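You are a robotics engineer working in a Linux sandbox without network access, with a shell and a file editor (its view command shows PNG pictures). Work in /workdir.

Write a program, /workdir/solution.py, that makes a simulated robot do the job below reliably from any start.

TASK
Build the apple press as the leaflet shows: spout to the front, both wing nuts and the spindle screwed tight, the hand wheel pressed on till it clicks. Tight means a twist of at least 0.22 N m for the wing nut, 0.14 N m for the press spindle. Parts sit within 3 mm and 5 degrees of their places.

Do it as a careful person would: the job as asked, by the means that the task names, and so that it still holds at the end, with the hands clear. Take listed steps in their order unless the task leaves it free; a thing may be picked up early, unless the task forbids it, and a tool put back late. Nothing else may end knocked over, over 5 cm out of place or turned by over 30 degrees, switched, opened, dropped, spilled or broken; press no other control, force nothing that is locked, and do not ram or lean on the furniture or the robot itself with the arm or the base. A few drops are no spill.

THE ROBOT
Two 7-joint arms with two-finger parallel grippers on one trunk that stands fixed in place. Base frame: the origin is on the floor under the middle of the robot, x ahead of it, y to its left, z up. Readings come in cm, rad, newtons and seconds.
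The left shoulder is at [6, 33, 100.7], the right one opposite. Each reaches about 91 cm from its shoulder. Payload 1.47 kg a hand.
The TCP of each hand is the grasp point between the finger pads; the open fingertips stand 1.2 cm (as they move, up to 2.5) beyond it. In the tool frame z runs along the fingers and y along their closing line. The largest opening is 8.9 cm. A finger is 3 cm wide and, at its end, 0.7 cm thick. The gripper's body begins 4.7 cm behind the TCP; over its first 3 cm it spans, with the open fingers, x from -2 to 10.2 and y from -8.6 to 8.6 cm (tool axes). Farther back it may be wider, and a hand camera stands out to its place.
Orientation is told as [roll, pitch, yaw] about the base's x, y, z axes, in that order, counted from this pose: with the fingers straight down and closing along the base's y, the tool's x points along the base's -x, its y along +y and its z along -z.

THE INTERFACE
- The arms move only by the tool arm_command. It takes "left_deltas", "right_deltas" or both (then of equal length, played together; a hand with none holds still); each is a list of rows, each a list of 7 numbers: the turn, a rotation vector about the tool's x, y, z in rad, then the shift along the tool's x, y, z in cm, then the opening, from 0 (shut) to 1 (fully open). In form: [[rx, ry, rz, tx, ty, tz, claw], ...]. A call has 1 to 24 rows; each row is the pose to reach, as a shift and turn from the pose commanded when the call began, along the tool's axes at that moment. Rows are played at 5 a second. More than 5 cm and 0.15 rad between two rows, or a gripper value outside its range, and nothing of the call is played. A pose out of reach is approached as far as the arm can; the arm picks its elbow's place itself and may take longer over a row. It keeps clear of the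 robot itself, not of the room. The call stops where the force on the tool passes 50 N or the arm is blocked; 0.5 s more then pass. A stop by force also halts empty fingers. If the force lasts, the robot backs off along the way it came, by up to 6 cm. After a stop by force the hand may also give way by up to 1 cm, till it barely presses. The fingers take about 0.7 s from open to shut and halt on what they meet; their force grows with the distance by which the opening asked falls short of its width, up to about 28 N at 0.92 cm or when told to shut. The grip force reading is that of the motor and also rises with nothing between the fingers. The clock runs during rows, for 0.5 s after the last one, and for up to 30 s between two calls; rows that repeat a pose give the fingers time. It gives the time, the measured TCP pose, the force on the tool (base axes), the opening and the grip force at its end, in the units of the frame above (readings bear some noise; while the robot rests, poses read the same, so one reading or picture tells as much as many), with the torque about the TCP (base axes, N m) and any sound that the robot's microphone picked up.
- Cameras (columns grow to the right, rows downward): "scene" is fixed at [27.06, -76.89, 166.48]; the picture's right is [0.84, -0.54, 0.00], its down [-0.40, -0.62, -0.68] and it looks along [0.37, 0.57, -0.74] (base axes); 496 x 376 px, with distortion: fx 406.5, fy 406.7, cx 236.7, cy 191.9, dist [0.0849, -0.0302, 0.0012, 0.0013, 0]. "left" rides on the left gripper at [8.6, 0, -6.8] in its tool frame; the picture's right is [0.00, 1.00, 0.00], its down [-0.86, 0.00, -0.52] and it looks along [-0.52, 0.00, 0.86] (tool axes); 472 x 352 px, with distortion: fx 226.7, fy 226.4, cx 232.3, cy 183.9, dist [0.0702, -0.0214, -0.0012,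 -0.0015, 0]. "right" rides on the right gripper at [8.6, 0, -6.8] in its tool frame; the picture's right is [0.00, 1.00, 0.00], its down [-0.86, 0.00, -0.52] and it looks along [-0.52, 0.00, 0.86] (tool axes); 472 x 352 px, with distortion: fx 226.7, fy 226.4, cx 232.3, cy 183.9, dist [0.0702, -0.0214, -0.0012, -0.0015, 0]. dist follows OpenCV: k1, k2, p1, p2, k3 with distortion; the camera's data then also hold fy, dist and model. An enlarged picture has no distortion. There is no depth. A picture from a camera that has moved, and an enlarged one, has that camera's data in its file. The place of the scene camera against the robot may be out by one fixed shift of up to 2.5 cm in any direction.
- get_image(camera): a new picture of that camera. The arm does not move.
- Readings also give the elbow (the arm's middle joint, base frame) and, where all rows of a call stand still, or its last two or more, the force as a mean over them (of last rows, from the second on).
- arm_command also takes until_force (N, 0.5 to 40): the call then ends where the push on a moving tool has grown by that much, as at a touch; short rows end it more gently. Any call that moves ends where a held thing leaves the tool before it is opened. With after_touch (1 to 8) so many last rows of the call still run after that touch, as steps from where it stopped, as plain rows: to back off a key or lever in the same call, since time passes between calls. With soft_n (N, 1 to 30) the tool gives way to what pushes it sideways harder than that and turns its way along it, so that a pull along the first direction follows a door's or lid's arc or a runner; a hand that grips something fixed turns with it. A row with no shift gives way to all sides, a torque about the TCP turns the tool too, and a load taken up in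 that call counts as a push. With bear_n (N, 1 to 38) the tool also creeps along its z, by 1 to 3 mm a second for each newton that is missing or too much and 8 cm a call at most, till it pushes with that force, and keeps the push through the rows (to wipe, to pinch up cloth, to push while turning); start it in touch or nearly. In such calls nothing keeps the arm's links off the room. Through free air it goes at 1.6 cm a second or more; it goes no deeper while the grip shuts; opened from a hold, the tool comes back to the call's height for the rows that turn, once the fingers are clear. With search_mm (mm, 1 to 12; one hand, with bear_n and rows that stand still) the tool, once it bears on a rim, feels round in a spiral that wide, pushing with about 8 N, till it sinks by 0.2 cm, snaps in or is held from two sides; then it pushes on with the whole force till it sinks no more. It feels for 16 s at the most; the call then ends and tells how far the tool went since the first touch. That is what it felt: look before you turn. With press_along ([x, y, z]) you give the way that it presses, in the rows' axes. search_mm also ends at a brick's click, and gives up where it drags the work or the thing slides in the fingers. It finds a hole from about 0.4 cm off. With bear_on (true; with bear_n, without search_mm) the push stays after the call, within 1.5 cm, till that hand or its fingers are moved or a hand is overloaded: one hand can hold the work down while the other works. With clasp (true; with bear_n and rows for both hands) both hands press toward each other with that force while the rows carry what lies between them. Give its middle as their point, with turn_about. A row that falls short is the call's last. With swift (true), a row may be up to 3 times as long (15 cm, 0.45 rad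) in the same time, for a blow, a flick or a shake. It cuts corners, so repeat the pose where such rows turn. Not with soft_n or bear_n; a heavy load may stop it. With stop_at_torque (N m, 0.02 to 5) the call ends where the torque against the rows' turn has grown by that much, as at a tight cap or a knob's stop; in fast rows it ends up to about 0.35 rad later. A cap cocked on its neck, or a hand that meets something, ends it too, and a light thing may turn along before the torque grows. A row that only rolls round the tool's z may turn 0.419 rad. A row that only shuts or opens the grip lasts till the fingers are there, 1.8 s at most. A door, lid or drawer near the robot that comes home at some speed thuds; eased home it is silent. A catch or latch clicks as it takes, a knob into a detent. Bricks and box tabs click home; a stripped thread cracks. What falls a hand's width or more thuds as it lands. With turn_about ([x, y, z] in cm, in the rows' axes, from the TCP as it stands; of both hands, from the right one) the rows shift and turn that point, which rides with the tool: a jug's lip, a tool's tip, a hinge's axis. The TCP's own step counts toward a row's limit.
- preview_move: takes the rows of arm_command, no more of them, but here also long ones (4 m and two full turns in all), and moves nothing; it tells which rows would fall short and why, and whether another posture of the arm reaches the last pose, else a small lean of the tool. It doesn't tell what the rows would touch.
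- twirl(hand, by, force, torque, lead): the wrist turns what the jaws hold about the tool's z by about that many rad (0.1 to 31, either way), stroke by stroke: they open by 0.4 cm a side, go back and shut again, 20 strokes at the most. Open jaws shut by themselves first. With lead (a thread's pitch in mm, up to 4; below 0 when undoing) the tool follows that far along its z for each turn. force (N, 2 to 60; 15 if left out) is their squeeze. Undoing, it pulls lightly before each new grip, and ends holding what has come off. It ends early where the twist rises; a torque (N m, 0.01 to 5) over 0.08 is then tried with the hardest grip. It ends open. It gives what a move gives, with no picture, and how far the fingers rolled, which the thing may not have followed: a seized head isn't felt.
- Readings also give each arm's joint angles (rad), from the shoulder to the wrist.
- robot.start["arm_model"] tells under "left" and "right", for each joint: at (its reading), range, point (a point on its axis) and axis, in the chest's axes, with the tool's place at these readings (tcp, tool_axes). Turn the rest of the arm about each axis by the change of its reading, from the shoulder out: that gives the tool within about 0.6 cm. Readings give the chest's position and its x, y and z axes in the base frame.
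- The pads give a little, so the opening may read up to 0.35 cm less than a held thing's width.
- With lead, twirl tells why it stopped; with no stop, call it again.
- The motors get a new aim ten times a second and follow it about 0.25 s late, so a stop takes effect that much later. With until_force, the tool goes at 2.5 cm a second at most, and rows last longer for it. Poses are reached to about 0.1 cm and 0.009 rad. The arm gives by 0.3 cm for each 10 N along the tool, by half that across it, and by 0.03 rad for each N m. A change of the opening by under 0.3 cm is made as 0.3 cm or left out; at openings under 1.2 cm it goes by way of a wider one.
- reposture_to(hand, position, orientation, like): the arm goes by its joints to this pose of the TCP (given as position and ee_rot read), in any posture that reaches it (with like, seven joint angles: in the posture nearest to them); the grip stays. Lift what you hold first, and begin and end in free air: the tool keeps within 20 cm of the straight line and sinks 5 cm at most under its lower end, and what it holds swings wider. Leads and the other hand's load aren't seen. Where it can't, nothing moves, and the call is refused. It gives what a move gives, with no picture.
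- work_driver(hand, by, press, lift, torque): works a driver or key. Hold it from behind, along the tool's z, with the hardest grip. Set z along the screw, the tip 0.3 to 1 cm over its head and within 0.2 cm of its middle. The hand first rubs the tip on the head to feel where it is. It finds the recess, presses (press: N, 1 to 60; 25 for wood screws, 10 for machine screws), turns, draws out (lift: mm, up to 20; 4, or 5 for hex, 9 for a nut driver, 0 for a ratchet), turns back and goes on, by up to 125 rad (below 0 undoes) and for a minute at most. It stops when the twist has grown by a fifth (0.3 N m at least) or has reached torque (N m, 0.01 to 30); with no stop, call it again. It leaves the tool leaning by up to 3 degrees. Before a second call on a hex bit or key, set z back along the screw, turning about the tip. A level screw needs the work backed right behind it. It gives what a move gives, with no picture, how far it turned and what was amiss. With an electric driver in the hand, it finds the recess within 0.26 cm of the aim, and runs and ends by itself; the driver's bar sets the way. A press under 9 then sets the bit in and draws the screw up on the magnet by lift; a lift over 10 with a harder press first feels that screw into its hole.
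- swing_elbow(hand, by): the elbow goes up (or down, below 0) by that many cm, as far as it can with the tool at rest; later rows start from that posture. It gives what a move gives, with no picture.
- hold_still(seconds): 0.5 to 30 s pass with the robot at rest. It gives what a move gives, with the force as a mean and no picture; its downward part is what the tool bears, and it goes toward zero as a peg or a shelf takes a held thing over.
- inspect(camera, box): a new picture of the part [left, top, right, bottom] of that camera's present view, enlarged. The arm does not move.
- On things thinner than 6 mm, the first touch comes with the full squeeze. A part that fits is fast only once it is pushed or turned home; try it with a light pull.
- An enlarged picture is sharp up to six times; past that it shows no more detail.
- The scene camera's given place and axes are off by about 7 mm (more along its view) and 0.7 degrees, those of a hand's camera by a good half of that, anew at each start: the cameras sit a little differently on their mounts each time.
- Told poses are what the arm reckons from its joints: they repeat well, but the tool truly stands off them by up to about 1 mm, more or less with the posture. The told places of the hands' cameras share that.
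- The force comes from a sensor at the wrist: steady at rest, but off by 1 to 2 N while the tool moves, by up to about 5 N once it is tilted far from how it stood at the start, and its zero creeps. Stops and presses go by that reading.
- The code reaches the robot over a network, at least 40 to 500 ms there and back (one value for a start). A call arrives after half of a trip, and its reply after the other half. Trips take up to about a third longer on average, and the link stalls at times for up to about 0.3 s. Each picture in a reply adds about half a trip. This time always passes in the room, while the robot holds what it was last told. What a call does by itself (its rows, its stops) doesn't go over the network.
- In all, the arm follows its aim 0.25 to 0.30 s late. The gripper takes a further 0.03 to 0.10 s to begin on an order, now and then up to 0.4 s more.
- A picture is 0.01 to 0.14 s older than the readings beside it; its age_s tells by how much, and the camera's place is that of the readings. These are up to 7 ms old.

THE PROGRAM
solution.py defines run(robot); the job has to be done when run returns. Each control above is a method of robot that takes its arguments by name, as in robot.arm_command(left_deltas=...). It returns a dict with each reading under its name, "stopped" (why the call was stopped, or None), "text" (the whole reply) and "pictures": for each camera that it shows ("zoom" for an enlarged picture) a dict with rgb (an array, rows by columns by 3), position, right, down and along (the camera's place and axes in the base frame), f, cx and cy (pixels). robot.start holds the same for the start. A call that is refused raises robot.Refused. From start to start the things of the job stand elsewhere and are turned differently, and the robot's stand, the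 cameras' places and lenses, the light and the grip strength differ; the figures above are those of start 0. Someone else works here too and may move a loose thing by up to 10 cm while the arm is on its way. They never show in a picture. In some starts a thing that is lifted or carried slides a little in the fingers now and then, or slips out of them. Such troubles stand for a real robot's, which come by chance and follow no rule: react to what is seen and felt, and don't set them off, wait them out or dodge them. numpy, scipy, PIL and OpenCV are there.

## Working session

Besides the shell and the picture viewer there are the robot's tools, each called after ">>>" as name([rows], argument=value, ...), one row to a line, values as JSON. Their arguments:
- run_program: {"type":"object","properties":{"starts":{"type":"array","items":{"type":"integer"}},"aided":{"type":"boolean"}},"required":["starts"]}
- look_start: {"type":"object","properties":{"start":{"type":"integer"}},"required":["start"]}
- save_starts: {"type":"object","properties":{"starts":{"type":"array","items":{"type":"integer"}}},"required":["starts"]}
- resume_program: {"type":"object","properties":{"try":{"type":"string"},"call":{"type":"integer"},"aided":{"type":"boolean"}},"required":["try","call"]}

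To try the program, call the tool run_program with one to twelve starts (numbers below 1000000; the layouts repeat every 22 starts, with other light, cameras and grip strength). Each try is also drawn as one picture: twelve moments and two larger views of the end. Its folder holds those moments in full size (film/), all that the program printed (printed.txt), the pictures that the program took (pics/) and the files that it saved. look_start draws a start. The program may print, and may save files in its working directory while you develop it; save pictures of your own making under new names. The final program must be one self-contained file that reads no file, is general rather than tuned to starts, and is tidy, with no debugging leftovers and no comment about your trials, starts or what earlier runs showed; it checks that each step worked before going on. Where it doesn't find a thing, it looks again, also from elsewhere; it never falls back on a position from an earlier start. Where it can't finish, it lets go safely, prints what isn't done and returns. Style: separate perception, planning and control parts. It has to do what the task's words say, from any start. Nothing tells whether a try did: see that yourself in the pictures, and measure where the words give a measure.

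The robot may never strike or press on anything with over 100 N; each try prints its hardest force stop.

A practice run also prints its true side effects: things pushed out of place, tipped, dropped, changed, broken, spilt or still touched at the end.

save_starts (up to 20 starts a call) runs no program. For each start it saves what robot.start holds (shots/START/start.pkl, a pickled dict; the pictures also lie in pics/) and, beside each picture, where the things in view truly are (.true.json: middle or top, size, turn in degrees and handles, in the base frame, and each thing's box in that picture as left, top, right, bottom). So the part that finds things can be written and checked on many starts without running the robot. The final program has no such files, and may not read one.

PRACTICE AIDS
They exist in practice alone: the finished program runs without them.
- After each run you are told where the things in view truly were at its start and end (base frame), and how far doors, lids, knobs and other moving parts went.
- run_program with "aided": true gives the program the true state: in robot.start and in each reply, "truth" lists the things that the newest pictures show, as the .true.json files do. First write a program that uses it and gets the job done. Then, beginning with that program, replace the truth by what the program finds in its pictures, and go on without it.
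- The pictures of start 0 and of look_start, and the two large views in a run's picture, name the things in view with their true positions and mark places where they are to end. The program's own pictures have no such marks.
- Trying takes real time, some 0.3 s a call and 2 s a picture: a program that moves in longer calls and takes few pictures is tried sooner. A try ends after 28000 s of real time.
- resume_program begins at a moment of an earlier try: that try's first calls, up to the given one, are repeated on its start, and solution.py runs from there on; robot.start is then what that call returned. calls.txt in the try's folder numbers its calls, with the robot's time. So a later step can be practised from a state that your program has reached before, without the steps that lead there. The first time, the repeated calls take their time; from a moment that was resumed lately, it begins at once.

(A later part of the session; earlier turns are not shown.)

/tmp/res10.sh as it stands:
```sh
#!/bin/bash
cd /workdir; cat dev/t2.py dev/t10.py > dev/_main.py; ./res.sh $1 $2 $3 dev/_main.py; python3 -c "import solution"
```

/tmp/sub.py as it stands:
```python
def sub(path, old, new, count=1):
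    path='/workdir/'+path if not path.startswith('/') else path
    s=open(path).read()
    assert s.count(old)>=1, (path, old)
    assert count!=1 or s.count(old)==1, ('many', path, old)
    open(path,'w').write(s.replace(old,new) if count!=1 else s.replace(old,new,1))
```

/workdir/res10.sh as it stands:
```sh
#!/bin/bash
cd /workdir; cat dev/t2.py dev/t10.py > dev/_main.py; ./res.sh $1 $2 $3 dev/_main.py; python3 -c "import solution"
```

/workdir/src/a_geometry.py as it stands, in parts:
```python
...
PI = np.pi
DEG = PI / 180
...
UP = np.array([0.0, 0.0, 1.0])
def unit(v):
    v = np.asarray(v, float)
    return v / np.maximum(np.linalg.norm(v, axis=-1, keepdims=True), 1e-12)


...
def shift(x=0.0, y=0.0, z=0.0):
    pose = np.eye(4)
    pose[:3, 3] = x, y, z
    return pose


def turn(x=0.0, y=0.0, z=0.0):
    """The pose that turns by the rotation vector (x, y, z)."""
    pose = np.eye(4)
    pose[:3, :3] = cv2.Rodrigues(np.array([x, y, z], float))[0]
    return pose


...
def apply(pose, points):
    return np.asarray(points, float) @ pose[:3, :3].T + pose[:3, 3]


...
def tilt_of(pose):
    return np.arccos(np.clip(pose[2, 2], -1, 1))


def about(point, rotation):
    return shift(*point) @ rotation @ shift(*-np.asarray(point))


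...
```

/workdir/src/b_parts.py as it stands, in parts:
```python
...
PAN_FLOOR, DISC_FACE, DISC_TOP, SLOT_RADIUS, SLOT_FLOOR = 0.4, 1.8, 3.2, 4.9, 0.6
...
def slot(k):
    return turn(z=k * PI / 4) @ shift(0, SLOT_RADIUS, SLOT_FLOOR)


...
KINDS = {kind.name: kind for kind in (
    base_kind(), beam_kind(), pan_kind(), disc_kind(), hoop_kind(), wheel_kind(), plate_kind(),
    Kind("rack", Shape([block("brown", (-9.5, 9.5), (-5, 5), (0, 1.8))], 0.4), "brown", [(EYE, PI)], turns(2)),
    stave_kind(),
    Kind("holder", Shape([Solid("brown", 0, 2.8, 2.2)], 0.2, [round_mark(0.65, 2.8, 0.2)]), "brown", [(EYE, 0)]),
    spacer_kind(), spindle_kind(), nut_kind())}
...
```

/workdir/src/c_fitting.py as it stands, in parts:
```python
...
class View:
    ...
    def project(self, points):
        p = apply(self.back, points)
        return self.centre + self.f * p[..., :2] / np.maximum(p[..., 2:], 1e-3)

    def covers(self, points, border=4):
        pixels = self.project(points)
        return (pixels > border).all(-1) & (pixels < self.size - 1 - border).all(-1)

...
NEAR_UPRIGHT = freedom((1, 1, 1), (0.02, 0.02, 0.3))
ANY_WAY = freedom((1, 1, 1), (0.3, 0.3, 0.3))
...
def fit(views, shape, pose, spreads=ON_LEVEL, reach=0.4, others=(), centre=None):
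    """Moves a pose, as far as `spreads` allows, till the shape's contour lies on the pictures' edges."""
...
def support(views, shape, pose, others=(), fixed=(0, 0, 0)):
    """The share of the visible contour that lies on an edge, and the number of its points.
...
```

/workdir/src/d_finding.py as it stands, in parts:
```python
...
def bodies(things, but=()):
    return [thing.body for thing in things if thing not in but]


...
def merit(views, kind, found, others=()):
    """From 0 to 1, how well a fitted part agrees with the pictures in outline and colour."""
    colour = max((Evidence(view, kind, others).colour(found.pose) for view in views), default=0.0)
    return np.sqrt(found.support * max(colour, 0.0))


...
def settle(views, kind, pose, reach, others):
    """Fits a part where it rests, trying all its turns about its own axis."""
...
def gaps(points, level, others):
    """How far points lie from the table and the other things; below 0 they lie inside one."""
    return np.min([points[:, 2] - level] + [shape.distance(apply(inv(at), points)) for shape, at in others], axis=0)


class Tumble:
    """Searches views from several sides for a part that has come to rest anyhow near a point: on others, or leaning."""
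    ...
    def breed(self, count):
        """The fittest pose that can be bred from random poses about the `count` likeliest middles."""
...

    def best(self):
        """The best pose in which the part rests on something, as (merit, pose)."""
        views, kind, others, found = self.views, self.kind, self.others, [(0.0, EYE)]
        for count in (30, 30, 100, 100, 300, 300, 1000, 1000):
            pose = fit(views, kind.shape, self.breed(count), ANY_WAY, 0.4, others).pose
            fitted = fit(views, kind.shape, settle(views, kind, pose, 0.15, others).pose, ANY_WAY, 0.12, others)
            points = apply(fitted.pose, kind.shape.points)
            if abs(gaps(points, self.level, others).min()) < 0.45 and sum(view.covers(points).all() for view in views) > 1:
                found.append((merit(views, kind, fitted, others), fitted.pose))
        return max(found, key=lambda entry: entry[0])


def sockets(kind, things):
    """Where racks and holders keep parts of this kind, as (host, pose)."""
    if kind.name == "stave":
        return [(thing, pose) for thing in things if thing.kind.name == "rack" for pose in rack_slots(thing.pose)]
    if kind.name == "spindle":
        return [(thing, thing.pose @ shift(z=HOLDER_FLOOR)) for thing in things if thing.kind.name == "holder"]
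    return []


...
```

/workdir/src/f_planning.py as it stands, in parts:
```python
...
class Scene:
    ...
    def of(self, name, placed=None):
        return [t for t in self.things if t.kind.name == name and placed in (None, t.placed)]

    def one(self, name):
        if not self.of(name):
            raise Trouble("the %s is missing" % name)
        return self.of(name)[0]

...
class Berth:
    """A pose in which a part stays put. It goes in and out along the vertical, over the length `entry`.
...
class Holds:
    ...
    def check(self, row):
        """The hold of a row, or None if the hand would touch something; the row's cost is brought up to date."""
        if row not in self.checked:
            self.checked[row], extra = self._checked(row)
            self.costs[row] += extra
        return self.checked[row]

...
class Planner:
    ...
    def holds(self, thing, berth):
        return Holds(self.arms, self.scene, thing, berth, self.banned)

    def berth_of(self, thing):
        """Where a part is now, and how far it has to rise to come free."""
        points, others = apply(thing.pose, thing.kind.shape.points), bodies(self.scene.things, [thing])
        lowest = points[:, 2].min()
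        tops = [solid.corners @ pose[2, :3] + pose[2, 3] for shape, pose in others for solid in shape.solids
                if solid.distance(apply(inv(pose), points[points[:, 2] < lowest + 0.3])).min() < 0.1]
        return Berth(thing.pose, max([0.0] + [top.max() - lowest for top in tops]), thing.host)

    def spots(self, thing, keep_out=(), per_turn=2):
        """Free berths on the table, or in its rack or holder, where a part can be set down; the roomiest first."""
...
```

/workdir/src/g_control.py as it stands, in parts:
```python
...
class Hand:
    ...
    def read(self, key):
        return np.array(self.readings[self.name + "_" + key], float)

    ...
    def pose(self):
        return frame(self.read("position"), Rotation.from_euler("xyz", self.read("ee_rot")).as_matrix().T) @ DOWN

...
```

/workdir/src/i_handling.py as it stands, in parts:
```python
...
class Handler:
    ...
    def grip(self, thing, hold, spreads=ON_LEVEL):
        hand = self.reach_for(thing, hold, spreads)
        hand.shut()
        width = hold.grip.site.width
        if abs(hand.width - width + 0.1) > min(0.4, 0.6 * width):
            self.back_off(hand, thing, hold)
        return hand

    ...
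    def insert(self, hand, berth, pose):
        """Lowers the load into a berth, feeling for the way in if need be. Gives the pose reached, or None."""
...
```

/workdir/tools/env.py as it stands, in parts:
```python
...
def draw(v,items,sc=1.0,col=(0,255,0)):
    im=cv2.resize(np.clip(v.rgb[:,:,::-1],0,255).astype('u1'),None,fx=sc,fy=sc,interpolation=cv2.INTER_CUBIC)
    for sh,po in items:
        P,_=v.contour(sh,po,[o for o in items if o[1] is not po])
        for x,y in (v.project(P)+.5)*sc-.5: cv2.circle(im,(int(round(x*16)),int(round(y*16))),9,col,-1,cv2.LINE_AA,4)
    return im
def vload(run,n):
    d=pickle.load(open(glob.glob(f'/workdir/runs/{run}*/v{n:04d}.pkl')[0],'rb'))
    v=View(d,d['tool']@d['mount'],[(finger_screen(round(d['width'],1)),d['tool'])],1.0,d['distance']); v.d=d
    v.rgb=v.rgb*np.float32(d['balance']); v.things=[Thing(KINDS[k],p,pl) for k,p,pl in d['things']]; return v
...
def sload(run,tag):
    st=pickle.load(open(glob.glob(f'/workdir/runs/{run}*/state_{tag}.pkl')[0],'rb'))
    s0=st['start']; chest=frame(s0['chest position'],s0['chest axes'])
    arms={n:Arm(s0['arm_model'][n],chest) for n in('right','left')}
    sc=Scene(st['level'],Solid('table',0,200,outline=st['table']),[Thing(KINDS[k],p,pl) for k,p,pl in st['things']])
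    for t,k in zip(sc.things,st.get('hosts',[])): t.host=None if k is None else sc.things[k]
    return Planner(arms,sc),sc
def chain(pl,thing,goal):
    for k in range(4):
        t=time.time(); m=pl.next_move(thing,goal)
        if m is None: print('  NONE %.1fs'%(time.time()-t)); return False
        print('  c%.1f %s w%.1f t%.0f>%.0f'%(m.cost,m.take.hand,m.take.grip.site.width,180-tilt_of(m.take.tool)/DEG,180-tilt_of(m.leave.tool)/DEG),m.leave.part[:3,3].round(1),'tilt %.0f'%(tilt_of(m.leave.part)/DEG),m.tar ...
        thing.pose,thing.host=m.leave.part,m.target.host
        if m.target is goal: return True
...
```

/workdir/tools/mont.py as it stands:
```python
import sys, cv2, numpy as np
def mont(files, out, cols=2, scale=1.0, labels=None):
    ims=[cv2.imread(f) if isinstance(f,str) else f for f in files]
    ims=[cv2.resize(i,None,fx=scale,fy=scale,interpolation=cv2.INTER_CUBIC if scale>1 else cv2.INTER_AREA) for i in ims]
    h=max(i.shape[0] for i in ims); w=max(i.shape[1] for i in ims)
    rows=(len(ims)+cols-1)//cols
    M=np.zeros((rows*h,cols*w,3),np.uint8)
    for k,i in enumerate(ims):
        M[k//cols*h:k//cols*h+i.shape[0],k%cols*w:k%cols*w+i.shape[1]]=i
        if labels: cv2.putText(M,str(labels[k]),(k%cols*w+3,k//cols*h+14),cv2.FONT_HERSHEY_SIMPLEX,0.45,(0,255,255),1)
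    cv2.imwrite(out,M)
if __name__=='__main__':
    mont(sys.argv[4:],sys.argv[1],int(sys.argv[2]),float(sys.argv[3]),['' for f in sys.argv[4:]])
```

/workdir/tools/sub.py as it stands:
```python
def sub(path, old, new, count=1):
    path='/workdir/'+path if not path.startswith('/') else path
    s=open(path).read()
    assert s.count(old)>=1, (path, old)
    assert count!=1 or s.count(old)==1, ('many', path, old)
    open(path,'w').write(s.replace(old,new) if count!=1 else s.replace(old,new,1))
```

```bash
cd /workdir && W=300 ./lg 048_start31 | cut -c1-300 | grep "DROP\|tumble\|study" | head; W=220 ./lg 048_start31 | sed -n '/===== stave 7/,$p' | cut -c1-220 | head -75
```

```text
[281] DROP [59.17 12.62 77.59] y-97.6 t5.1
[298] tumble stave 0.77 [55.38 3.32 74.79] y-168.7 t76.4 [54.386 6.825 75.676] [-0.309 0.921 0.236] [([54.4, 6.9, 75.4], 14.0, 103)]
[311] DROP [58.56 15.85 78.39] y-98.1 t5.4
[329] tumble stave 0.93 [59.16 17.34 77.56] y161.7 t90.1 [59.924 21.009 77.559] [1. 0.01 -0.001] [([59.9, 21.1, 77.4], 149.0, 90), ([54.4, 6.9, 75.4], 15.0, 103)]
[491] tumble stave 0.00 [0. 0. 0.] y0.0 t0.0 [0. 0. 3.75] [0. 0. 1.] [([59.6, 21.2, 77.4], 177.0, 90), ([69.6, 15.9, 77.8], -93.0, 180)]
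[494] study stave True [69.64 15.91 74.09] y86.8 t0.0
[537] tumble stave 0.93 [58.16 15.6 76.39] y-162.2 t89.9 [57.009 19.172 76.399] [-0.216 0.976 0.002] [([57.0, 19.2, 76.2], 18.0, 90), ([68.8, -9.2, 80.0], 102.0, 180)]
[446] ===== stave 7 cpu 58
[446] routable stave c9.1 right w3.2 t42>37 [55.38 3.32 74.79] y-168.7 t76.4 -> [53.88 17.55 74.69] y79.9 t0.0 rack
[450] refit stave sup 0.53 n120 [-0.012 0.194 0.] [0. -0. 0.14] err [-0.03 0.12 0.28] yaw -3.5 (true tilt 103)
[455] grasp stave sup 0.49 n48 tool-frame [0.151 0.005 0.571] [0. 0.11 -0.13] w 3.28 err [0.19 -0.11 -0.24] yaw -2.4 (true tilt 103)
[460] grasp stave sup 0.56 n48 tool-frame [-0.004 0. 0.] [-0. 0. -0.01] w 3.28 err [0.33 -0.13 -0.11] yaw -12.0 (true tilt 179)
[461] refit rack sup 0.97 n130 [0.025 -0.081 -0.01] [0. 0. -0.09] 
[463] {'until_force': 5.0} -> stopped in row 12 (right hand): TOUCH
[464] {'until_force': 5.0} -> stopped in row 5 (right hand): TOUCH
[464] lower stave proud 1.04 [0.062 0.062 1.041] [0.04 -0.18 0.1] [-0.5 -0.2 0.9] [-0.02 -0.08 0.03] err [0.35 -0.06 -0.03] yaw -12.0 (true tilt 179)
[465] {'bear_n': 8.0, 'search_mm': 3, 'press_along': [-0.6060783867808784, 0.0027140772446749215, 0.795400290961599]} -> the right tool went since the first touch: [-0.09, 0.33, -0.07]
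[465] seek [53.96 17.86 75.68] y78.9 t0.6[-1.8 -5. 10.1] [-0.23 -0.09 -0.06]
[467] grasp stave sup 0.43 n48 tool-frame [0.004 0. -0.] [0. -0. 0.] w 3.28 err [0.44 -0.11 -0.15] yaw -12.1 (true tilt 177)
[468] refit rack sup 0.98 n131 [-0.158 0.196 0.] [0. 0. -0.12] 
[470] {'until_force': 5.0} -> stopped in row 10 (right hand): TOUCH
[471] {'until_force': 5.0} -> stopped in row 6 (right hand): TOUCH
[471] lower stave proud 1.01 [-0.02 0.127 1.012] [0.05 0.12 0.18] [-0.1 0.2 1.2] [-0.03 -0.03 0.] err [0.43 -0.1 -0.16] yaw -12.1 (true tilt 177)
[472] {'bear_n': 8.0, 'search_mm': 3, 'press_along': [-0.6061175667249, 0.0026953380440481803, 0.7953704988622053]} -> the right tool went since the first touch: [-0.09, 0.32, -0.07]
[472] seek [53.74 18.09 75.61] y78.7 t0.5[0. -3.4 8.6] [-0.16 -0.19 -0.02]
[473] TROUBLE Lost('the rack did not take the stave') ['fit_part:2631', 'bring:2442', 'carry:2436', 'put:2427']
[478] {'until_force': 5.0} -> stopped in row 22 (right hand): TOUCH
[491] tumble stave 0.00 [0. 0. 0.] y0.0 t0.0 [0. 0. 3.75] [0. 0. 1.] [([59.6, 21.2, 77.4], 177.0, 90), ([69.6, 15.9, 77.8], -93.0, 180)]
[494] study stave True [69.64 15.91 74.09] y86.8 t0.0
[494] look_near stave lacks 0
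[496] refit rack sup 0.93 n146 [-0.107 -0.034 0.] [0. 0. 0.15] 
[496] ===== stave 7 cpu 92
[496] routable stave c3.4 left w0.8 t22>22 [69.64 15.91 74.09] y-93.2 t0.0 -> [68.88 -9.21 76.3] y102.6 t0.0 disc
[498] refit stave sup 0.97 n124 [0.002 -0.018 0.] [0. -0. -0.67] err [0.04 -0.01 0.04] yaw -0.9 (true tilt 180)
[503] grasp stave sup 0.92 n80 tool-frame [0.004 0.026 -0.001] [-0.11 -0.04 -0.11] w 0.81 err [-0.02 0.03 0.05] yaw 0.2 (true tilt 180)
[508] grasp stave sup 0.78 n74 tool-frame [-0.134 -0.007 0.323] [0.02 0.02 0.13] w 0.81 err [-0.05 0.02 0.03] yaw 0.2 (true tilt 180)
[509] refit disc sup 0.83 n210 [0.011 0.055 -0.002] [-0. -0. -0.14] err [0.01 -0.02 -0.] yaw 0.5 
[511] {'until_force': 5.0} -> stopped in row 21 (left hand): TOUCH
[511] lower stave proud 0.06 [-0.09 0. 0.056] [-0.01 0.13 -0.31] [-0.2 0.2 1.6] [0.06 0. 0.03] err [0.02 -0.06 0.] yaw 0.2 (true tilt 180)
[514] refit stave sup 0.98 n105 [-0.072 -0.016 0.] [-0. -0. -0.26] err [0.02 0.02 0.05] yaw 0.2 (true tilt 180)
[514] fit_part misfit [-0.072 -0.016 0.] [-0. -0. -0.26]
[514] SNAPSHOT stave_7
[514] ===== stave 8 cpu 99
[514] routable stave c6.3 left w0.8 t30>60 [60.68 24.68 77.55] y-18.3 t89.9 -> [61.55 25.57 74.68] y-100.1 t0.0 rack
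[522] refit stave sup 0.93 n124 [-0.349 -0.111 0.] [-0. 0. -0.25] err [-0.04 -0.3 0.16] yaw -15.5 (true tilt 90)
[527] grasp stave sup 0.60 n63 tool-frame [0.015 0.085 0.006] [-0.02 0.06 -0.82] w 0.81 err [-0.09 -0.28 0.11] yaw -11.1 (true tilt 90)
[529] {} -> heard: thud | stopped in row 6 (left hand): the held thing left the tool; the commanded pose is now the measured one
[529] NOT ARRIVED left [57.64 20.4 89.74] y-99.5 t159.1 [4.235 6.913 12.949] [-79.33 4.42 2.07] q0 [0.511 0.417 -0.038 1.705 -0.522 1.213 -1.063] q [0.377 0.438 -0.021 1.655 -0.293 1.286 -1.236] ik (array([[-0.325, 0.563
[529] TROUBLE Lost('the stave slipped') ['pass_through:1934', 'follow:1924', 'rows:1918', 'call:1912']
[537] tumble stave 0.93 [58.16 15.6 76.39] y-162.2 t89.9 [57.009 19.172 76.399] [-0.216 0.976 0.002] [([57.0, 19.2, 76.2], 18.0, 90), ([68.8, -9.2, 80.0], 102.0, 180)]
[537] look_near stave lacks 0
[537] ===== stave 8 cpu 120
[537] TROUBLE Trouble('no way to move the stave') ['bring:2442', 'carry:2435', 'g:2839', 'routable:1583']
[537] ===== stave 8 cpu 122
[537] TROUBLE Trouble('no way to move the stave') ['bring:2442', 'carry:2435', 'g:2839', 'routable:1583']
[537] ===== stave 8 cpu 123
[537] TROUBLE Trouble('no way to move the stave') ['bring:2442', 'carry:2435', 'g:2839', 'routable:1583']
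[537] ===== stave 8 cpu 125
[537] TROUBLE Trouble('no way to move the stave') ['bring:2442', 'carry:2435', 'g:2839', 'routable:1583']
[537] ===== stave 8 cpu 127
[537] TROUBLE Trouble('no way to move the stave') ['bring:2442', 'carry:2435', 'g:2839', 'routable:1583']
[537] ===== stave 8 cpu 128
[537] TROUBLE Trouble('no way to move the stave') ['bring:2442', 'carry:2435', 'g:2839', 'routable:1583']
[537] ===== stave 8 cpu 130
[537] TROUBLE Trouble('no way to move the stave') ['bring:2442', 'carry:2435', 'g:2839', 'routable:1583']
[537] ===== stave 8 cpu 132
[537] TROUBLE Trouble('no way to move the stave') ['bring:2442', 'carry:2435', 'g:2839', 'routable:1583']
[537] ===== stave 8 cpu 133
[537] TROUBLE Trouble('no way to move the stave') ['bring:2442', 'carry:2435', 'g:2839', 'routable:1583']
[537] END SystemExit() ['run:2895', 'go_on:2698', 'attempt:2683', 'work_on:2858']
```

```bash
cd /workdir && grep "^\[52[3-9]\]" runs/048_start31/full.txt | cut -c1-220; cat > /tmp/d.py <<'EOF'
exec(open('/workdir/tools/env.py').read())
pl,sc=sload('048_start31','stave_7')
disc=sc.one('disc'); goal=Berth(disc.pose@slot(4),DISC_FACE-SLOT_FLOOR,disc)
t=sc.of('stave',False)[0]
v=vload('048',537); 
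t.pose=shift(58.16,15.6,76.39)@turn(z=(-162.2)*DEG)@turn(x=PI/2)@turn(z=0.2*0); print(t.middle)
b=pl.berth_of(t); src=pl.holds(t,b); tg=pl.holds(t,goal)
def show(h,tag):
    ok=[(h.costs[r],r) for r in range(len(h.costs)) if h.check(r)]
    print(tag,len(ok), sorted({(h.checked[r].hand[0],round(h.checked[r].grip.site.width,1),round(180-tilt_of(h.checked[r].grip.tool)/DEG)) for c,r in ok}))
show(src,'src'); show(tg,'goal')
sp=[b for p,b in pl.spots(t) if b.host]; print(len(sp))
for b in sp[:3]: show(pl.holds(t,b),'slot')
chain(pl,t,goal)
t.pose=shift(58.16,15.6,76.39)@turn(z=(-162.2)*DEG)@turn(x=PI/2)@turn(z=-0.218); print(t.pose[2,:3]); chain(pl,t,goal)
EOF
python3 /tmp/d.py; cd runs/048_start31; python3 - <<'EOF'
import cv2,glob,numpy as np
fs=['o0522_fit_stave.jpg','o0527_held_stave.jpg','o0455_held_stave.jpg']+sorted(glob.glob('o0537*askew*.jpg'))+sorted(glob.glob('o0298*askew*.jpg'))
ims=[cv2.resize(cv2.imread(f),(400,300)) for f in fs]
cv2.imwrite('/workdir/tmp/x.png',np.vstack([np.hstack(ims[k:k+3]) for k in range(0,len(ims),3)]))
EOF
```

```text
[523] t1432.4 l arm_ n3 [ 0.002  0.     0.004  0.154  0.351 -0.093  0.36 ] -> [58.27, 15.03, 83.67] [-0.008, -0.52, 1.37] w3.19 F[-0.1, -0.1, 0.6] T[-0.02, -0.01, 0.01] g0.0
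[524] t1436.5 l arm_ n17 [-0.     0.     0.    -0.     0.011  5.     0.36 ] -> [58.84, 17.42, 79.31] [-0.008, -0.52, 1.37] w3.19 F[-0.2, 0.0, 0.7] T[-0.05, -0.03, 0.0] g0.0
[525] t1438.3 l arm_ n3 [0. 0. 0. 0. 0. 0. 0.] -> [58.84, 17.41, 79.33] [-0.008, -0.52, 1.37] w0.81 F[0.1, 0.3, 1.0] T[-0.1, 0.0, 0.01] g27.5
[526] t1440.0 l arm_ n5 [-0.     0.     0.    -0.748 -0.016 -1.3    0.   ] -> [58.8, 17.44, 80.79] [-0.008, -0.52, 1.37] w0.81 F[0.3, -0.1, 0.6] T[-0.05, 0.06, 0.03] g27.6
[528] t1444.1 l arm_ n12 [-0.     0.     0.    -4.989 -0.104 -8.666  0.   ] -> [58.78, 17.43, 90.81] [-0.008, -0.52, 1.37] w0.81 F[0.4, -0.3, 0.2] T[0.01, 0.05, 0.05] g27.8
[529] t1445.8 l arm_ n24 [ -0.132   1.43   -0.027 -11.623  -0.138  -3.341   0.   ] -> [57.64, 20.4, 89.74] [0.157, -0.331, 1.405] w0.0 F[0.1, 0.1, 0.7] T[-0.05, 0.0, 0.03] g22.4
[57.014 19.17  76.39 ]
src 260 [('l', 3.2, 30), ('l', 3.2, 37), ('l', 3.2, 38), ('l', 3.2, 45), ('l', 3.2, 52), ('l', 3.2, 60), ('l', 3.2, 67), ('l', 3.2, 68), ('l', 3.2, 75), ('l', 3.2, 82), ('l', 3.2, 90), ('r', 3.2, 60), ('r', 3.2, 67), ('r', 3.2, 68), ('r', 3.2, 75), ('r', 3.2, 82), ('r', 3.2, 90)]
goal 204 [('l', 0.8, 0), ('l', 0.8, 8), ('l', 0.8, 15), ('l', 0.8, 22), ('l', 0.8, 30), ('l', 0.8, 37), ('l', 0.8, 38), ('l', 0.8, 45), ('l', 3.2, 45), ('l', 3.2, 52), ('l', 3.2, 60), ('r', 0.8, 0), ('r', 0.8, 8), ('r', 0.8, 15), ('r', 0.8, 22), ('r', 0.8, 30), ('r', 0.8, 37), ('r', 0.8, 38), ('r', 0.8, 45)]
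8
slot 1118 [('l', 0.8, 0), ('l', 0.8, 8), ('l', 0.8, 15), ('l', 0.8, 22), ('l', 0.8, 30), ('l', 0.8, 37), ('l', 0.8, 38), ('l', 0.8, 45), ('l', 0.8, 52), ('l', 0.8, 60), ('l', 3.2, 0), ('l', 3.2, 8), ('l', 3.2, 15), ('l', 3.2, 22), ('l', 3.2, 30), ('l', 3.2, 37), ('l', 3.2, 38), ('l', 3.2, 45), ('r', 0.8, 0), ('r', 0.8, 8), ('r', 0.8, 15), ('r', 0.8, 22), ('r', 0.8, 30), ('r', 0.8, 37), ('r', 0.8, 38), ('r', 3.2, 0), ('r', 3.2, 8), ('r', 3.2, 15), ('r', 3.2, 22), ('r', 3.2, 30), ('r', 3.2, 37), ('r', 3.2, 38), ('r', 3.2, 45), ('r', 3.2, 52), ('r', 3.2, 60)]
slot 1394 [('l', 0.8, 0), ('l', 0.8, 8), ('l', 0.8, 15), ('l', 0.8, 22), ('l', 0.8, 30), ('l', 0.8, 37), ('l', 0.8, 38), ('l', 0.8, 45), ('l', 0.8, 52), ('l', 0.8, 60), ('l', 3.2, 0), ('l', 3.2, 8), ('l', 3.2, 15), ('l', 3.2, 22), ('l', 3.2, 30), ('l', 3.2, 37), ('l', 3.2, 38), ('l', 3.2, 45), ('r', 0.8, 0), ('r', 0.8, 8), ('r', 0.8, 15), ('r', 0.8, 22), ('r', 0.8, 30), ('r', 0.8, 37), ('r', 0.8, 38), ('r', 0.8, 45), ('r', 0.8, 52), ('r', 0.8, 60), ('r', 3.2, 0), ('r', 3.2, 8), ('r', 3.2, 15), ('r', 3.2, 22), ('r', 3.2, 30), ('r', 3.2, 37), ('r', 3.2, 38), ('r', 3.2, 45), ('r', 3.2, 52), ('r', 3.2, 60)]
slot 1132 [('l', 0.8, 0), ('l', 0.8, 8), ('l', 0.8, 15), ('l', 0.8, 22), ('l', 0.8, 30), ('l', 0.8, 37), ('l', 0.8, 38), ('l', 0.8, 45), ('l', 0.8, 52), ('l', 0.8, 60), ('l', 3.2, 0), ('l', 3.2, 8), ('l', 3.2, 15), ('l', 3.2, 22), ('l', 3.2, 30), ('l', 3.2, 37), ('l', 3.2, 38), ('r', 0.8, 8), ('r', 0.8, 15), ('r', 0.8, 22), ('r', 0.8, 30), ('r', 0.8, 37), ('r', 0.8, 38), ('r', 0.8, 45), ('r', 0.8, 52), ('r', 3.2, 8), ('r', 3.2, 15), ('r', 3.2, 22), ('r', 3.2, 30), ('r', 3.2, 37), ('r', 3.2, 38), ('r', 3.2, 45), ('r', 3.2, 52), ('r', 3.2, 60)]
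  c14.6 left w3.2 t30>60 [ 59.3 -11.3  76.3] tilt 0 True 8.2s
[-0.216  0.976  0.   ]
  NONE 0.9s
```

View /workdir/tmp/x.png

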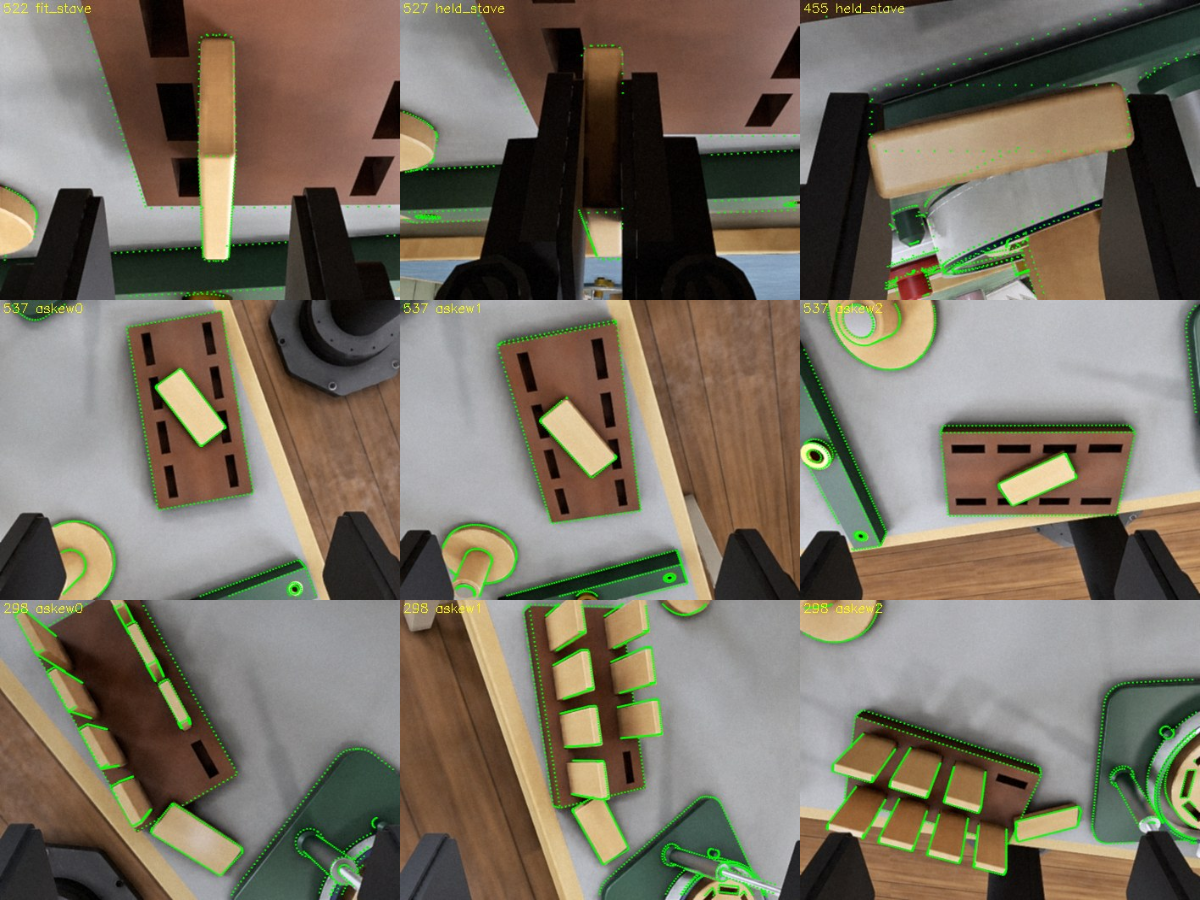

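```bash
cd /workdir && ls runs/048_start31/v*.pkl | tr '\n' ' ' | sed 's/runs\/048_start31\///g' | cut -c1-600; ls runs/046_start31/v0[23][2-9]*.pkl | tr '\n' ' ' | sed 's/runs\/046_start31\///g'; sed -n '/^def freedom/,/^def support/p' src/c_fitting.py; sed -n '/def nearest_edges/,/^def sample/p' src/c_fitting.py
```

```text
v0274.pkl v0279.pkl v0289.pkl v0291.pkl v0298.pkl v0304.pkl v0309.pkl v0319.pkl v0321.pkl v0329.pkl v0335.pkl v0340.pkl v0344.pkl v0345.pkl v0350.pkl v0353.pkl v0358.pkl v0362.pkl v0363.pkl v0368.pkl v0373.pkl v0378.pkl v0382.pkl v0383.pkl v0389.pkl v0392.pkl v0397.pkl v0401.pkl v0402.pkl v0407.pkl v0410.pkl v0415.pkl v0419.pkl v0420.pkl v0425.pkl v0431.pkl v0436.pkl v0440.pkl v0441.pkl v0446.pkl v0450.pkl v0455.pkl v0460.pkl v0461.pkl v0467.pkl v0468.pkl v0483.pkl v0485.pkl v0491.pkl v0494.pkl v0496.pkl v0498.pkl v0503.pkl v0508.pkl v0509.pkl v0514.pkl v0522.pkl v0527.pkl v0533.pkl v0535.pkl 
v0274.pkl v0279.pkl v0291.pkl v0293.pkl v0296.pkl v0323.pkl v0325.pkl v0327.pkl v0330.pkl v0335.pkl v0345.pkl v0347.pkl v0349.pkl v0352.pkl v0357.pkl v0361.pkl v0362.pkl v0367.pkl v0370.pkl v0375.pkl v0379.pkl v0380.pkl v0385.pkl v0392.pkl v0397.pkl def freedom(shifts, turns, axes=EYE):
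    """How far a pose may be off: spreads of shift (cm) and turn (rad) along the axes of a frame."""
    spreads = np.zeros((6, 6))
    spreads[:3, :3], spreads[3:, 3:] = axes[:3, :3] * shifts, axes[:3, :3] * turns
    return spreads


ON_LEVEL = freedom((1, 1, 0), (0, 0, 0.3))
NEAR_LEVEL = freedom((1, 1, 0.05), (0, 0, 0.01))
AS_LEFT = freedom((1, 1, 0), (0, 0, 0.03))
NEAR_UPRIGHT = freedom((1, 1, 1), (0.02, 0.02, 0.3))
ANY_WAY = freedom((1, 1, 1), (0.3, 0.3, 0.3))
ON_AXIS = freedom((0.04, 0.04, 0.5), (0, 0, 0.3))


def reaches(first, last=0.06):
    return np.geomspace(max(first, last), last, 4 + int(2.5 * np.log2(max(first, last) / last)))


def weigh(miss, strength, reach, pixel):
    scale = max(0.5 * reach, 0.7 * pixel)
    return strength ** 2 / (1 + (miss / scale) ** 2) ** 2 / (4 * scale) ** 2


def fit(views, shape, pose, spreads=ON_LEVEL, reach=0.4, others=(), centre=None):
    """Moves a pose, as far as `spreads` allows, till the shape's contour lies on the pictures' edges."""
    anchor = shape.middle if centre is None else centre
    total = np.zeros(6)
    for window in reaches(reach):
        middle = apply(pose, anchor)
        normal, pull = np.eye(6), -total
        for view in views:
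            miss, strength, change = view.measure(shape, pose, window, others, middle)
            weight, change = weigh(miss, strength, window, view.pixel_size(middle)), change @ spreads
            normal += change.T @ (change * weight[:, None])
            pull += change.T @ (weight * miss)
        step = np.linalg.solve(normal, pull)
        total += step
        move = spreads @ step
        pose = shift(*move[:3]) @ about(middle, turn(*move[3:])) @ pose
    return Fit(pose, *support(views, shape, pose, others))


def support(views, shape, pose, others=(), fixed=(0, 0, 0)):
    def nearest_edges(self, pixels, normals, reach):
        """Offset along each normal to the best edge within `reach` pixels, and that edge's strength (0 to 1)."""
        step = max(0.6, reach / 8)
        offsets = step * np.arange(-10, 11)
        image, along = self.smooth(0.6 * step), normals[:, ::-1] * (1, -1)
        line = pixels[:, None] + offsets[:, None] * normals[:, None]
        strips = [sample(image, line + side * max(1.5, step) * along[:, None]) for side in (-1, 0, 1)]
        profile = sum(strips) / 3
        slope = np.linalg.norm(profile[:, 2:] - profile[:, :-2], axis=2)
        askew = np.linalg.norm(strips[2] - strips[0], axis=2)[:, 2:-2] * step / max(1.5, step)
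        left, mid, right = slope[:, :-2], slope[:, 1:-1], slope[:, 2:]
        strength = mid / (mid + 8.0 + 2 * askew) * ((mid >= left) & (mid > right))
        best = np.argmax(strength * np.sqrt(np.sqrt(mid)) * np.exp(-(offsets[2:-2] / reach) ** 2), axis=1)
        pick = np.arange(len(pixels)), best
        fine = 0.5 * (left[pick] - right[pick]) / np.minimum(left[pick] - 2 * mid[pick] + right[pick], -1e-6)
        return offsets[2:-2][best] + step * np.clip(fine, -0.5, 0.5), strength[pick]

    def measure(self, shape, pose, reach, others, centre):
        """Per contour point: its miss (cm), its weight, and the miss's change with a small shift and turn."""
        points, tangents = self.contour(shape, pose, others)
        if len(points) < 3:
            return np.zeros(0), np.zeros(0), np.zeros((0, 6))
        pixels, normals = self.across(points, tangents)
        pixel = self.pixel_size(points.mean(0))
        offset, strength = self.nearest_edges(pixels, normals, max(2.0, reach / pixel))
        p = apply(self.back, points)
        plane = np.column_stack([normals, -(normals * p[:, :2]).sum(1) / p[:, 2]]) @ self.pose[:3, :3].T
        return offset * p[:, 2] / self.f, strength, np.hstack([plane, np.cross(points - centre, plane)])


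def sample(image, pixels):
```

```bash
cd /workdir && cat > /tmp/ed.py <<'EOF'
import re,sys
sys.path.insert(0,'/workdir/tools')
from sub import sub
D='src/d_finding.py'
s=open('/workdir/'+D).read()
a=s.index('    def best(self):'); b=s.index('def sockets')
new='''    def rated(self, pose, spreads, reach):
        """A pose fitted anew, as (merit, pose); one in which the part rests on nothing has no merit."""
        fitted = fit(self.views, self.kind.shape, pose, spreads, reach, self.others)
        points = apply(fitted.pose, self.kind.shape.points)
        sound = abs(gaps(points, self.level, self.others).min()) < 0.45 and sum(v.covers(points).all() for v in self.views) > 1
        return merit(self.views, self.kind, fitted, self.others) if sound else 0.0, fitted.pose

    def best(self):
        """The best pose as (merit, pose). Parts tend to rest with one or two of their axes level, so that is favoured."""
        shape, found = self.kind.shape, []
        for count in (30, 30, 100, 100, 300, 300, 1000, 1000):
            pose = fit(self.views, shape, self.breed(count), ANY_WAY, 0.4, self.others).pose
            pose = settle(self.views, self.kind, pose, 0.15, self.others).pose
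            found.append((*self.rated(pose, ANY_WAY, 0.12), 0))
            for level_axes in (1, 2):
                up = pose[:3, np.argsort(np.abs(pose[2, :3]))[level_axes:]]
                lean = np.cross(unit(up @ up[2]), UP)
                found.append((*self.rated(about(apply(pose, shape.middle), turn(*lean)) @ pose, NEAR_UPRIGHT, 0.2), level_axes))
        return max(found, key=lambda entry: entry[0] + 0.015 * entry[2])[:2]


'''
open('/workdir/'+D,'w').write(s[:a]+new+s[b:])
EOF
python3 /tmp/ed.py
cat > /tmp/c.py <<'EOF'
exec(open('/workdir/tools/env.py').read())
pl,sc=sload('041_start31','basket_disc')
rows=[]
for run,ns in (('048',(289,291,298)),('048',(319,321,329)),('048',(533,535,537)),('046',(291,293,296)),('046',(323,325,327)),('046',(345,347,349)),('044',(290,295,297))):
    views=[vload(run,n) for n in ns]; kind=KINDS['stave']
    others=bodies([t for t in views[0].things if not (t.kind is kind and t.pose[2,3]>80)])
    v=views[0]; d=v.pose[:3,2]; point=v.eye+d*(sc.level-v.eye[2])/d[2]
    t0=time.time()
    T=Tumble(views,kind,np.array(point),12,sc.table,sc.level,others); t1=time.time()
    v,pose=T.best(); print(ns,'%.2f'%v,apply(pose,kind.shape.middle),pose[2,:3],'%.1f %.1f'%(t1-t0,time.time()-t1),[(t['centre'],t['tilt']) for t in views[-1].d['truth'] if 'stave' in t['name'] and t.get('tilt',0) not in (0,180)])
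EOF
python3 /tmp/c.py
```

```text
(289, 291, 298) 0.77 [54.394  6.793 75.662] [ 0.313 -0.92   0.237] 0.4 6.0 [([54.4, 6.9, 75.4], 103)]
(319, 321, 329) 0.93 [59.915 21.01  77.569] [-1.    -0.003 -0.   ] 0.4 5.6 [([59.9, 21.1, 77.4], 90), ([54.4, 6.9, 75.4], 103)]
(533, 535, 537) 0.94 [57.008 19.173 76.398] [-0.213  0.977  0.   ] 0.2 5.2 [([57.0, 19.2, 76.2], 90)]
(291, 293, 296) 0.90 [73.073 21.172 74.446] [-0.002  1.     0.003] 0.4 5.1 [([73.1, 21.3, 74.4], 90)]
(323, 325, 327) 0.97 [57.881 14.695 76.432] [-0.  1. -0.] 0.4 5.2 [([57.8, 14.8, 76.2], 90), ([73.1, 21.3, 74.4], 90)]
(345, 347, 349) 0.97 [64.112 19.796 75.903] [0.    0.934 0.358] 0.3 5.3 [([64.1, 19.9, 75.7], 111), ([57.8, 14.8, 76.2], 90), ([73.1, 21.3, 74.4], 90)]
(290, 295, 297) 0.91 [57.262 15.383 76.266] [-0.008  1.    -0.   ] 0.4 4.9 [([53.2, 17.7, 78.3], 12), ([57.3, 15.4, 76.2], 90)]
```

```bash
cd /workdir && cat > /tmp/c2.py <<'EOF'
exec(open('/workdir/tools/env.py').read())
pl,sc=sload('041_start31','basket_disc')
rows=[]
for run,ns in (('048',(533,535,537)),('048',(289,291,298))):
    views=[vload(run,n) for n in ns]; kind=KINDS['stave']; shape=kind.shape
    others=bodies([t for t in views[0].things if not (t.kind is kind and t.pose[2,3]>80)])
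    v=views[0]; d=v.pose[:3,2]; point=v.eye+d*(sc.level-v.eye[2])/d[2]
    T=Tumble(views,kind,np.array(point),12,sc.table,sc.level,others)
    v,pose=T.best(); print([t for t in views[-1].d['truth'] if 'stave' in t['name'] and t.get('tilt',0) not in (0,180)])
    up = pose[:3, [1,2]]; lean = np.cross(unit(up @ up[2]), UP); p2=about(apply(pose, shape.middle), turn(*lean)) @ pose
    for r in (0.1,0.2,0.4):
        m,p3=T.rated(p2,NEAR_UPRIGHT,r); print(r,m,apply(p3,shape.middle),p3[2,:3],support(views,shape,p3,others),gaps(apply(p3,shape.points),sc.level,others).min())
    for p in (pose,p3):
        row=[]
        for w in views:
            im=draw(w,[(shape,p)],3); c=(w.project(apply(p,shape.middle))*3).astype(int); im=cv2.copyMakeBorder(im,200,200,200,200,0); row.append(im[c[1]+50:c[1]+350,c[0]:c[0]+400])
        rows.append(np.hstack(row))
cv2.imwrite('/workdir/tmp/x.png',np.vstack(rows))
EOF
python3 /tmp/c2.py
```

```text
[{'name': 'basket stave', 'centre': [57.0, 19.2, 76.2], 'size': [3.2, 0.8, 7.5], 'yaw': 18.0, 'tilt': 90, 'foot_top_z': [75.8, 76.6]}]
0.1 0.8760590347270455 [57.053 19.188 76.233] [-0.003  1.     0.001] (np.float64(0.7674794323268828), np.float64(372.0)) -0.05721878504533895
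0.2 0.8735500348072488 [57.054 19.189 76.227] [-0.003  1.     0.001] (np.float64(0.7630896633117455), np.float64(372.0)) -0.06368253144094926
0.4 0.8743656882096926 [57.054 19.189 76.227] [-0.003  1.     0.001] (np.float64(0.7645153567184094), np.float64(372.0)) -0.06365351532497532
[{'name': 'basket stave', 'centre': [54.4, 6.9, 75.4], 'size': [3.2, 0.8, 7.5], 'yaw': 14.0, 'tilt': 103, 'foot_top_z': [74.0, 76.8]}]
0.1 0.6103562716072038 [54.369  6.857 75.647] [ 0.005 -0.969  0.247] (np.float64(0.3825982108568177), np.float64(357.0)) 0.10884878820916977
0.2 0.6250846844087227 [54.374  6.861 75.664] [ 0.006 -0.969  0.248] (np.float64(0.3971530744965634), np.float64(357.0)) 0.12805763058146336
0.4 0.7501389873486445 [54.45   6.879 75.564] [ 0.005 -0.969  0.247] (np.float64(0.5685620007147343), np.float64(357.0)) 0.023293444603592617
```

View /workdir/tmp/x.png

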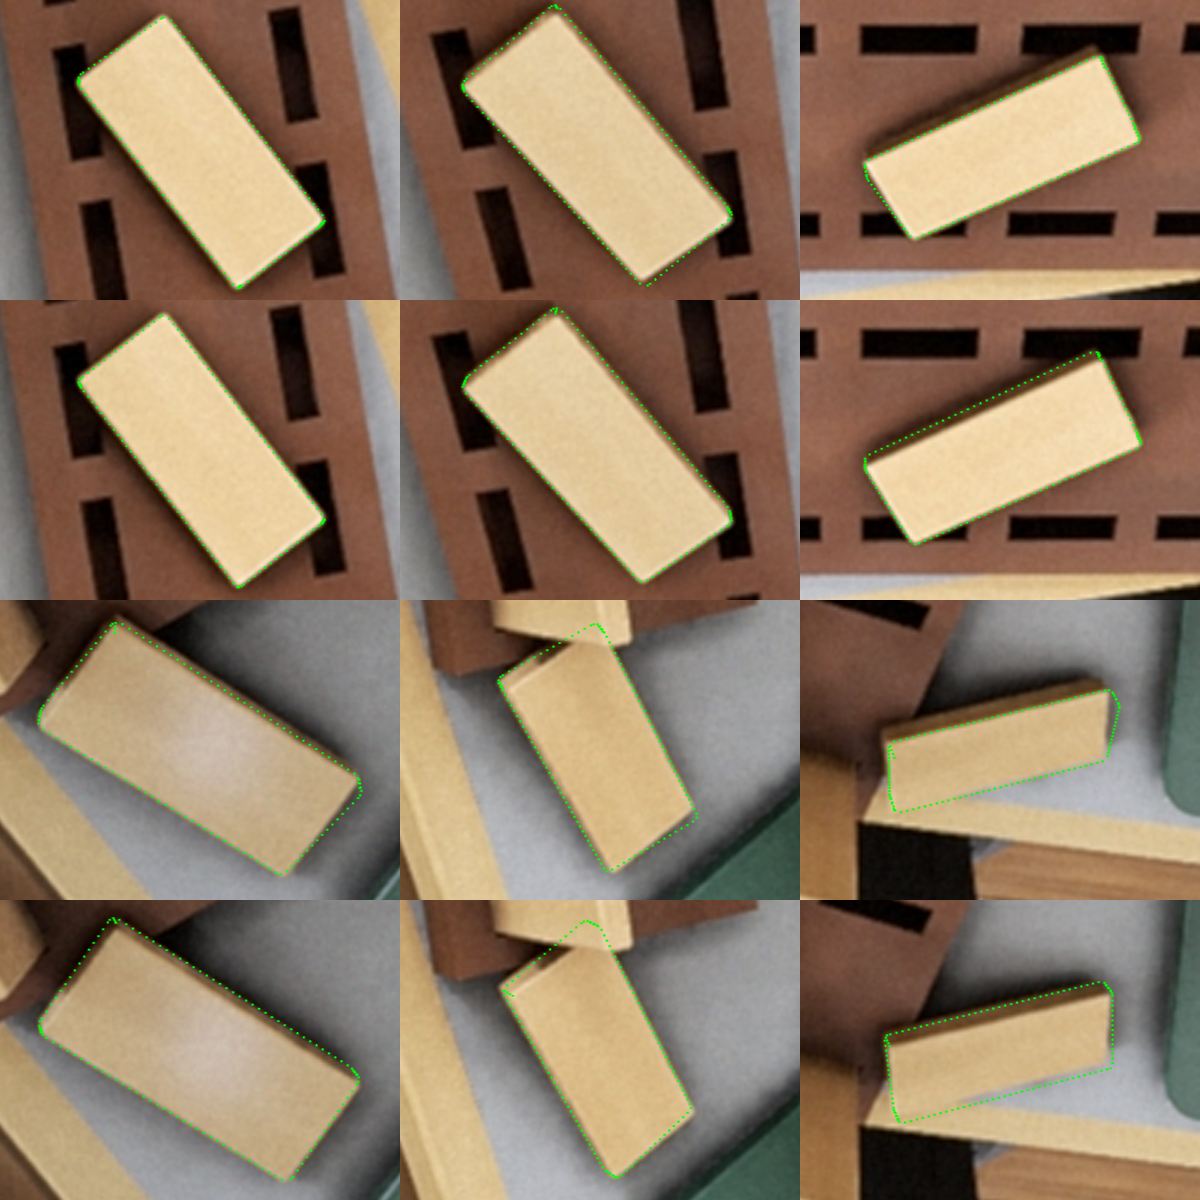

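```bash
cd /workdir && python3 - <<'EOF'
import sys
sys.path.insert(0,'/workdir/tools')
from sub import sub
D='src/d_finding.py'
sub(D,'NEAR_UPRIGHT, 0.2), level_axes','NEAR_UPRIGHT, 0.4), level_axes')
sub(D,'entry[0] + 0.015 * entry[2]','entry[0] + 0.06 * entry[2]')
EOF
python3 /tmp/c.py; ./res10.sh 041_start31 basket_disc stave_8
```

```text
(289, 291, 298) 0.77 [54.394  6.793 75.662] [ 0.313 -0.92   0.237] 0.4 6.5 [([54.4, 6.9, 75.4], 103)]
(319, 321, 329) 0.92 [59.916 21.01  77.567] [ 1.     0.003 -0.   ] 0.4 5.8 [([59.9, 21.1, 77.4], 90), ([54.4, 6.9, 75.4], 103)]
(533, 535, 537) 0.88 [57.055 19.19  76.227] [ 0.001  1.    -0.001] 0.2 5.4 [([57.0, 19.2, 76.2], 90)]
(291, 293, 296) 0.90 [73.071 21.172 74.443] [ 0.002  1.    -0.002] 0.4 5.3 [([73.1, 21.3, 74.4], 90)]
(323, 325, 327) 0.97 [57.881 14.695 76.432] [-0.  1. -0.] 0.4 5.4 [([57.8, 14.8, 76.2], 90), ([73.1, 21.3, 74.4], 90)]
(345, 347, 349) 0.97 [64.112 19.796 75.905] [0.    0.933 0.359] 0.3 5.3 [([64.1, 19.9, 75.7], 111), ([57.8, 14.8, 76.2], 90), ([73.1, 21.3, 74.4], 90)]
(290, 295, 297) 0.91 [57.262 15.383 76.269] [-0.008  1.    -0.   ] 0.3 4.8 [([53.2, 17.7, 78.3], 12), ([57.3, 15.4, 76.2], 90)]
2925 solution.pyresume 041_start31 call 271
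```

>>> resume_program(try="041_start31", call=271, aided=true)

```text
start 31: the program ran to its end; ended at 2334 s after 644 calls; force stops 0; side effects: none; picture: runs/049_start31/film.png
truly, at the start (base frame, cm): apple press base middle [74.2, -10.1, 82.9], turned -90.0 degrees; juice pan middle [76.7, 13.5, 75.2], turned -91.0 degrees; basket disc middle [82.8, -35.1, 75.6], turned -85.0 degrees; basket stave middle [55.4, 26.6, 78.3], turned -100.0 degrees; basket stave middle [54.6, 22.1, 78.3], turned -100.0 degrees; basket stave middle [53.8, 17.5, 78.3], turned -100.0 degrees; basket stave middle [53.0, 13.0, 78.3], turned -100.0 degrees; basket stave middle [61.7, 25.5, 78.3], turned -100.0 degrees; basket stave middle [60.9, 20.9, 78.3], turned -100.0 degrees; basket stave middle [60.1, 16.4, 78.3], turned -100.0 degrees; basket stave middle [59.3, 11.9, 78.3], turned -100.0 degrees; basket hoop middle [79.9, -54.4, 74.8], turned -55.0 degrees; pressing plate middle [74.5, 30.1, 77.1], turned -86.0 degrees; cross beam middle [52.6, -7.4, 75.6], turned -89.0 degrees; brass spacer middle [64.6, -28.3, 76.0], turned -168.0 degrees; brass spacer middle [59.8, -21.0, 76.0], turned 141.0 degrees
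truly, at the end (base frame, cm): apple press base middle [64.0, -10.1, 82.9], turned -78.0 degrees; juice pan middle [62.5, -10.5, 76.5], turned -77.0 degrees; basket disc middle [64.1, -10.2, 77.3], turned -79.0 degrees; basket stave middle [68.1, -12.9, 80.0], turned -124.0 degrees; basket stave middle [61.3, -14.3, 80.0], turned 147.0 degrees; basket stave middle [66.8, -6.1, 80.1], turned 146.0 degrees; basket stave middle [65.0, -15.0, 80.0], turned -169.0 degrees; basket stave middle [60.0, -7.4, 80.0], turned 55.0 degrees; basket stave middle [63.1, -5.4, 80.0], turned -169.0 degrees; basket stave middle [63.0, 15.4, 75.7], turned -98.0 degrees; basket stave middle [68.9, -9.3, 80.0], turned -78.0 degrees; basket hoop middle [79.9, -54.4, 74.8], turned -55.0 degrees; pressing plate middle [74.5, 30.1, 77.1], turned -86.0 degrees; cross beam middle [64.0, 40.0, 75.6], turned 0.0 degrees; brass spacer middle [64.6, -28.3, 76.0], turned -168.0 degrees; brass spacer middle [54.0, -60.0, 76.0], turned 95.0 degrees
stave 1: the stave slipped
stave 1: the stave slipped
stave 8: the stave slipped
stave 8: the stave is not where it was
stave 8: the stave is not where it was
stave 8: the stave is not where it was
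stave 8: the stave is not where it was
stave 8: the stave is not where it was
stave 8: the stave is not where it was
stave 8: the stave is not where it was
stave 8: the stave is not where it was
stave 8: the stave is not where it was
undone ['stave 8'] cpu 284
```

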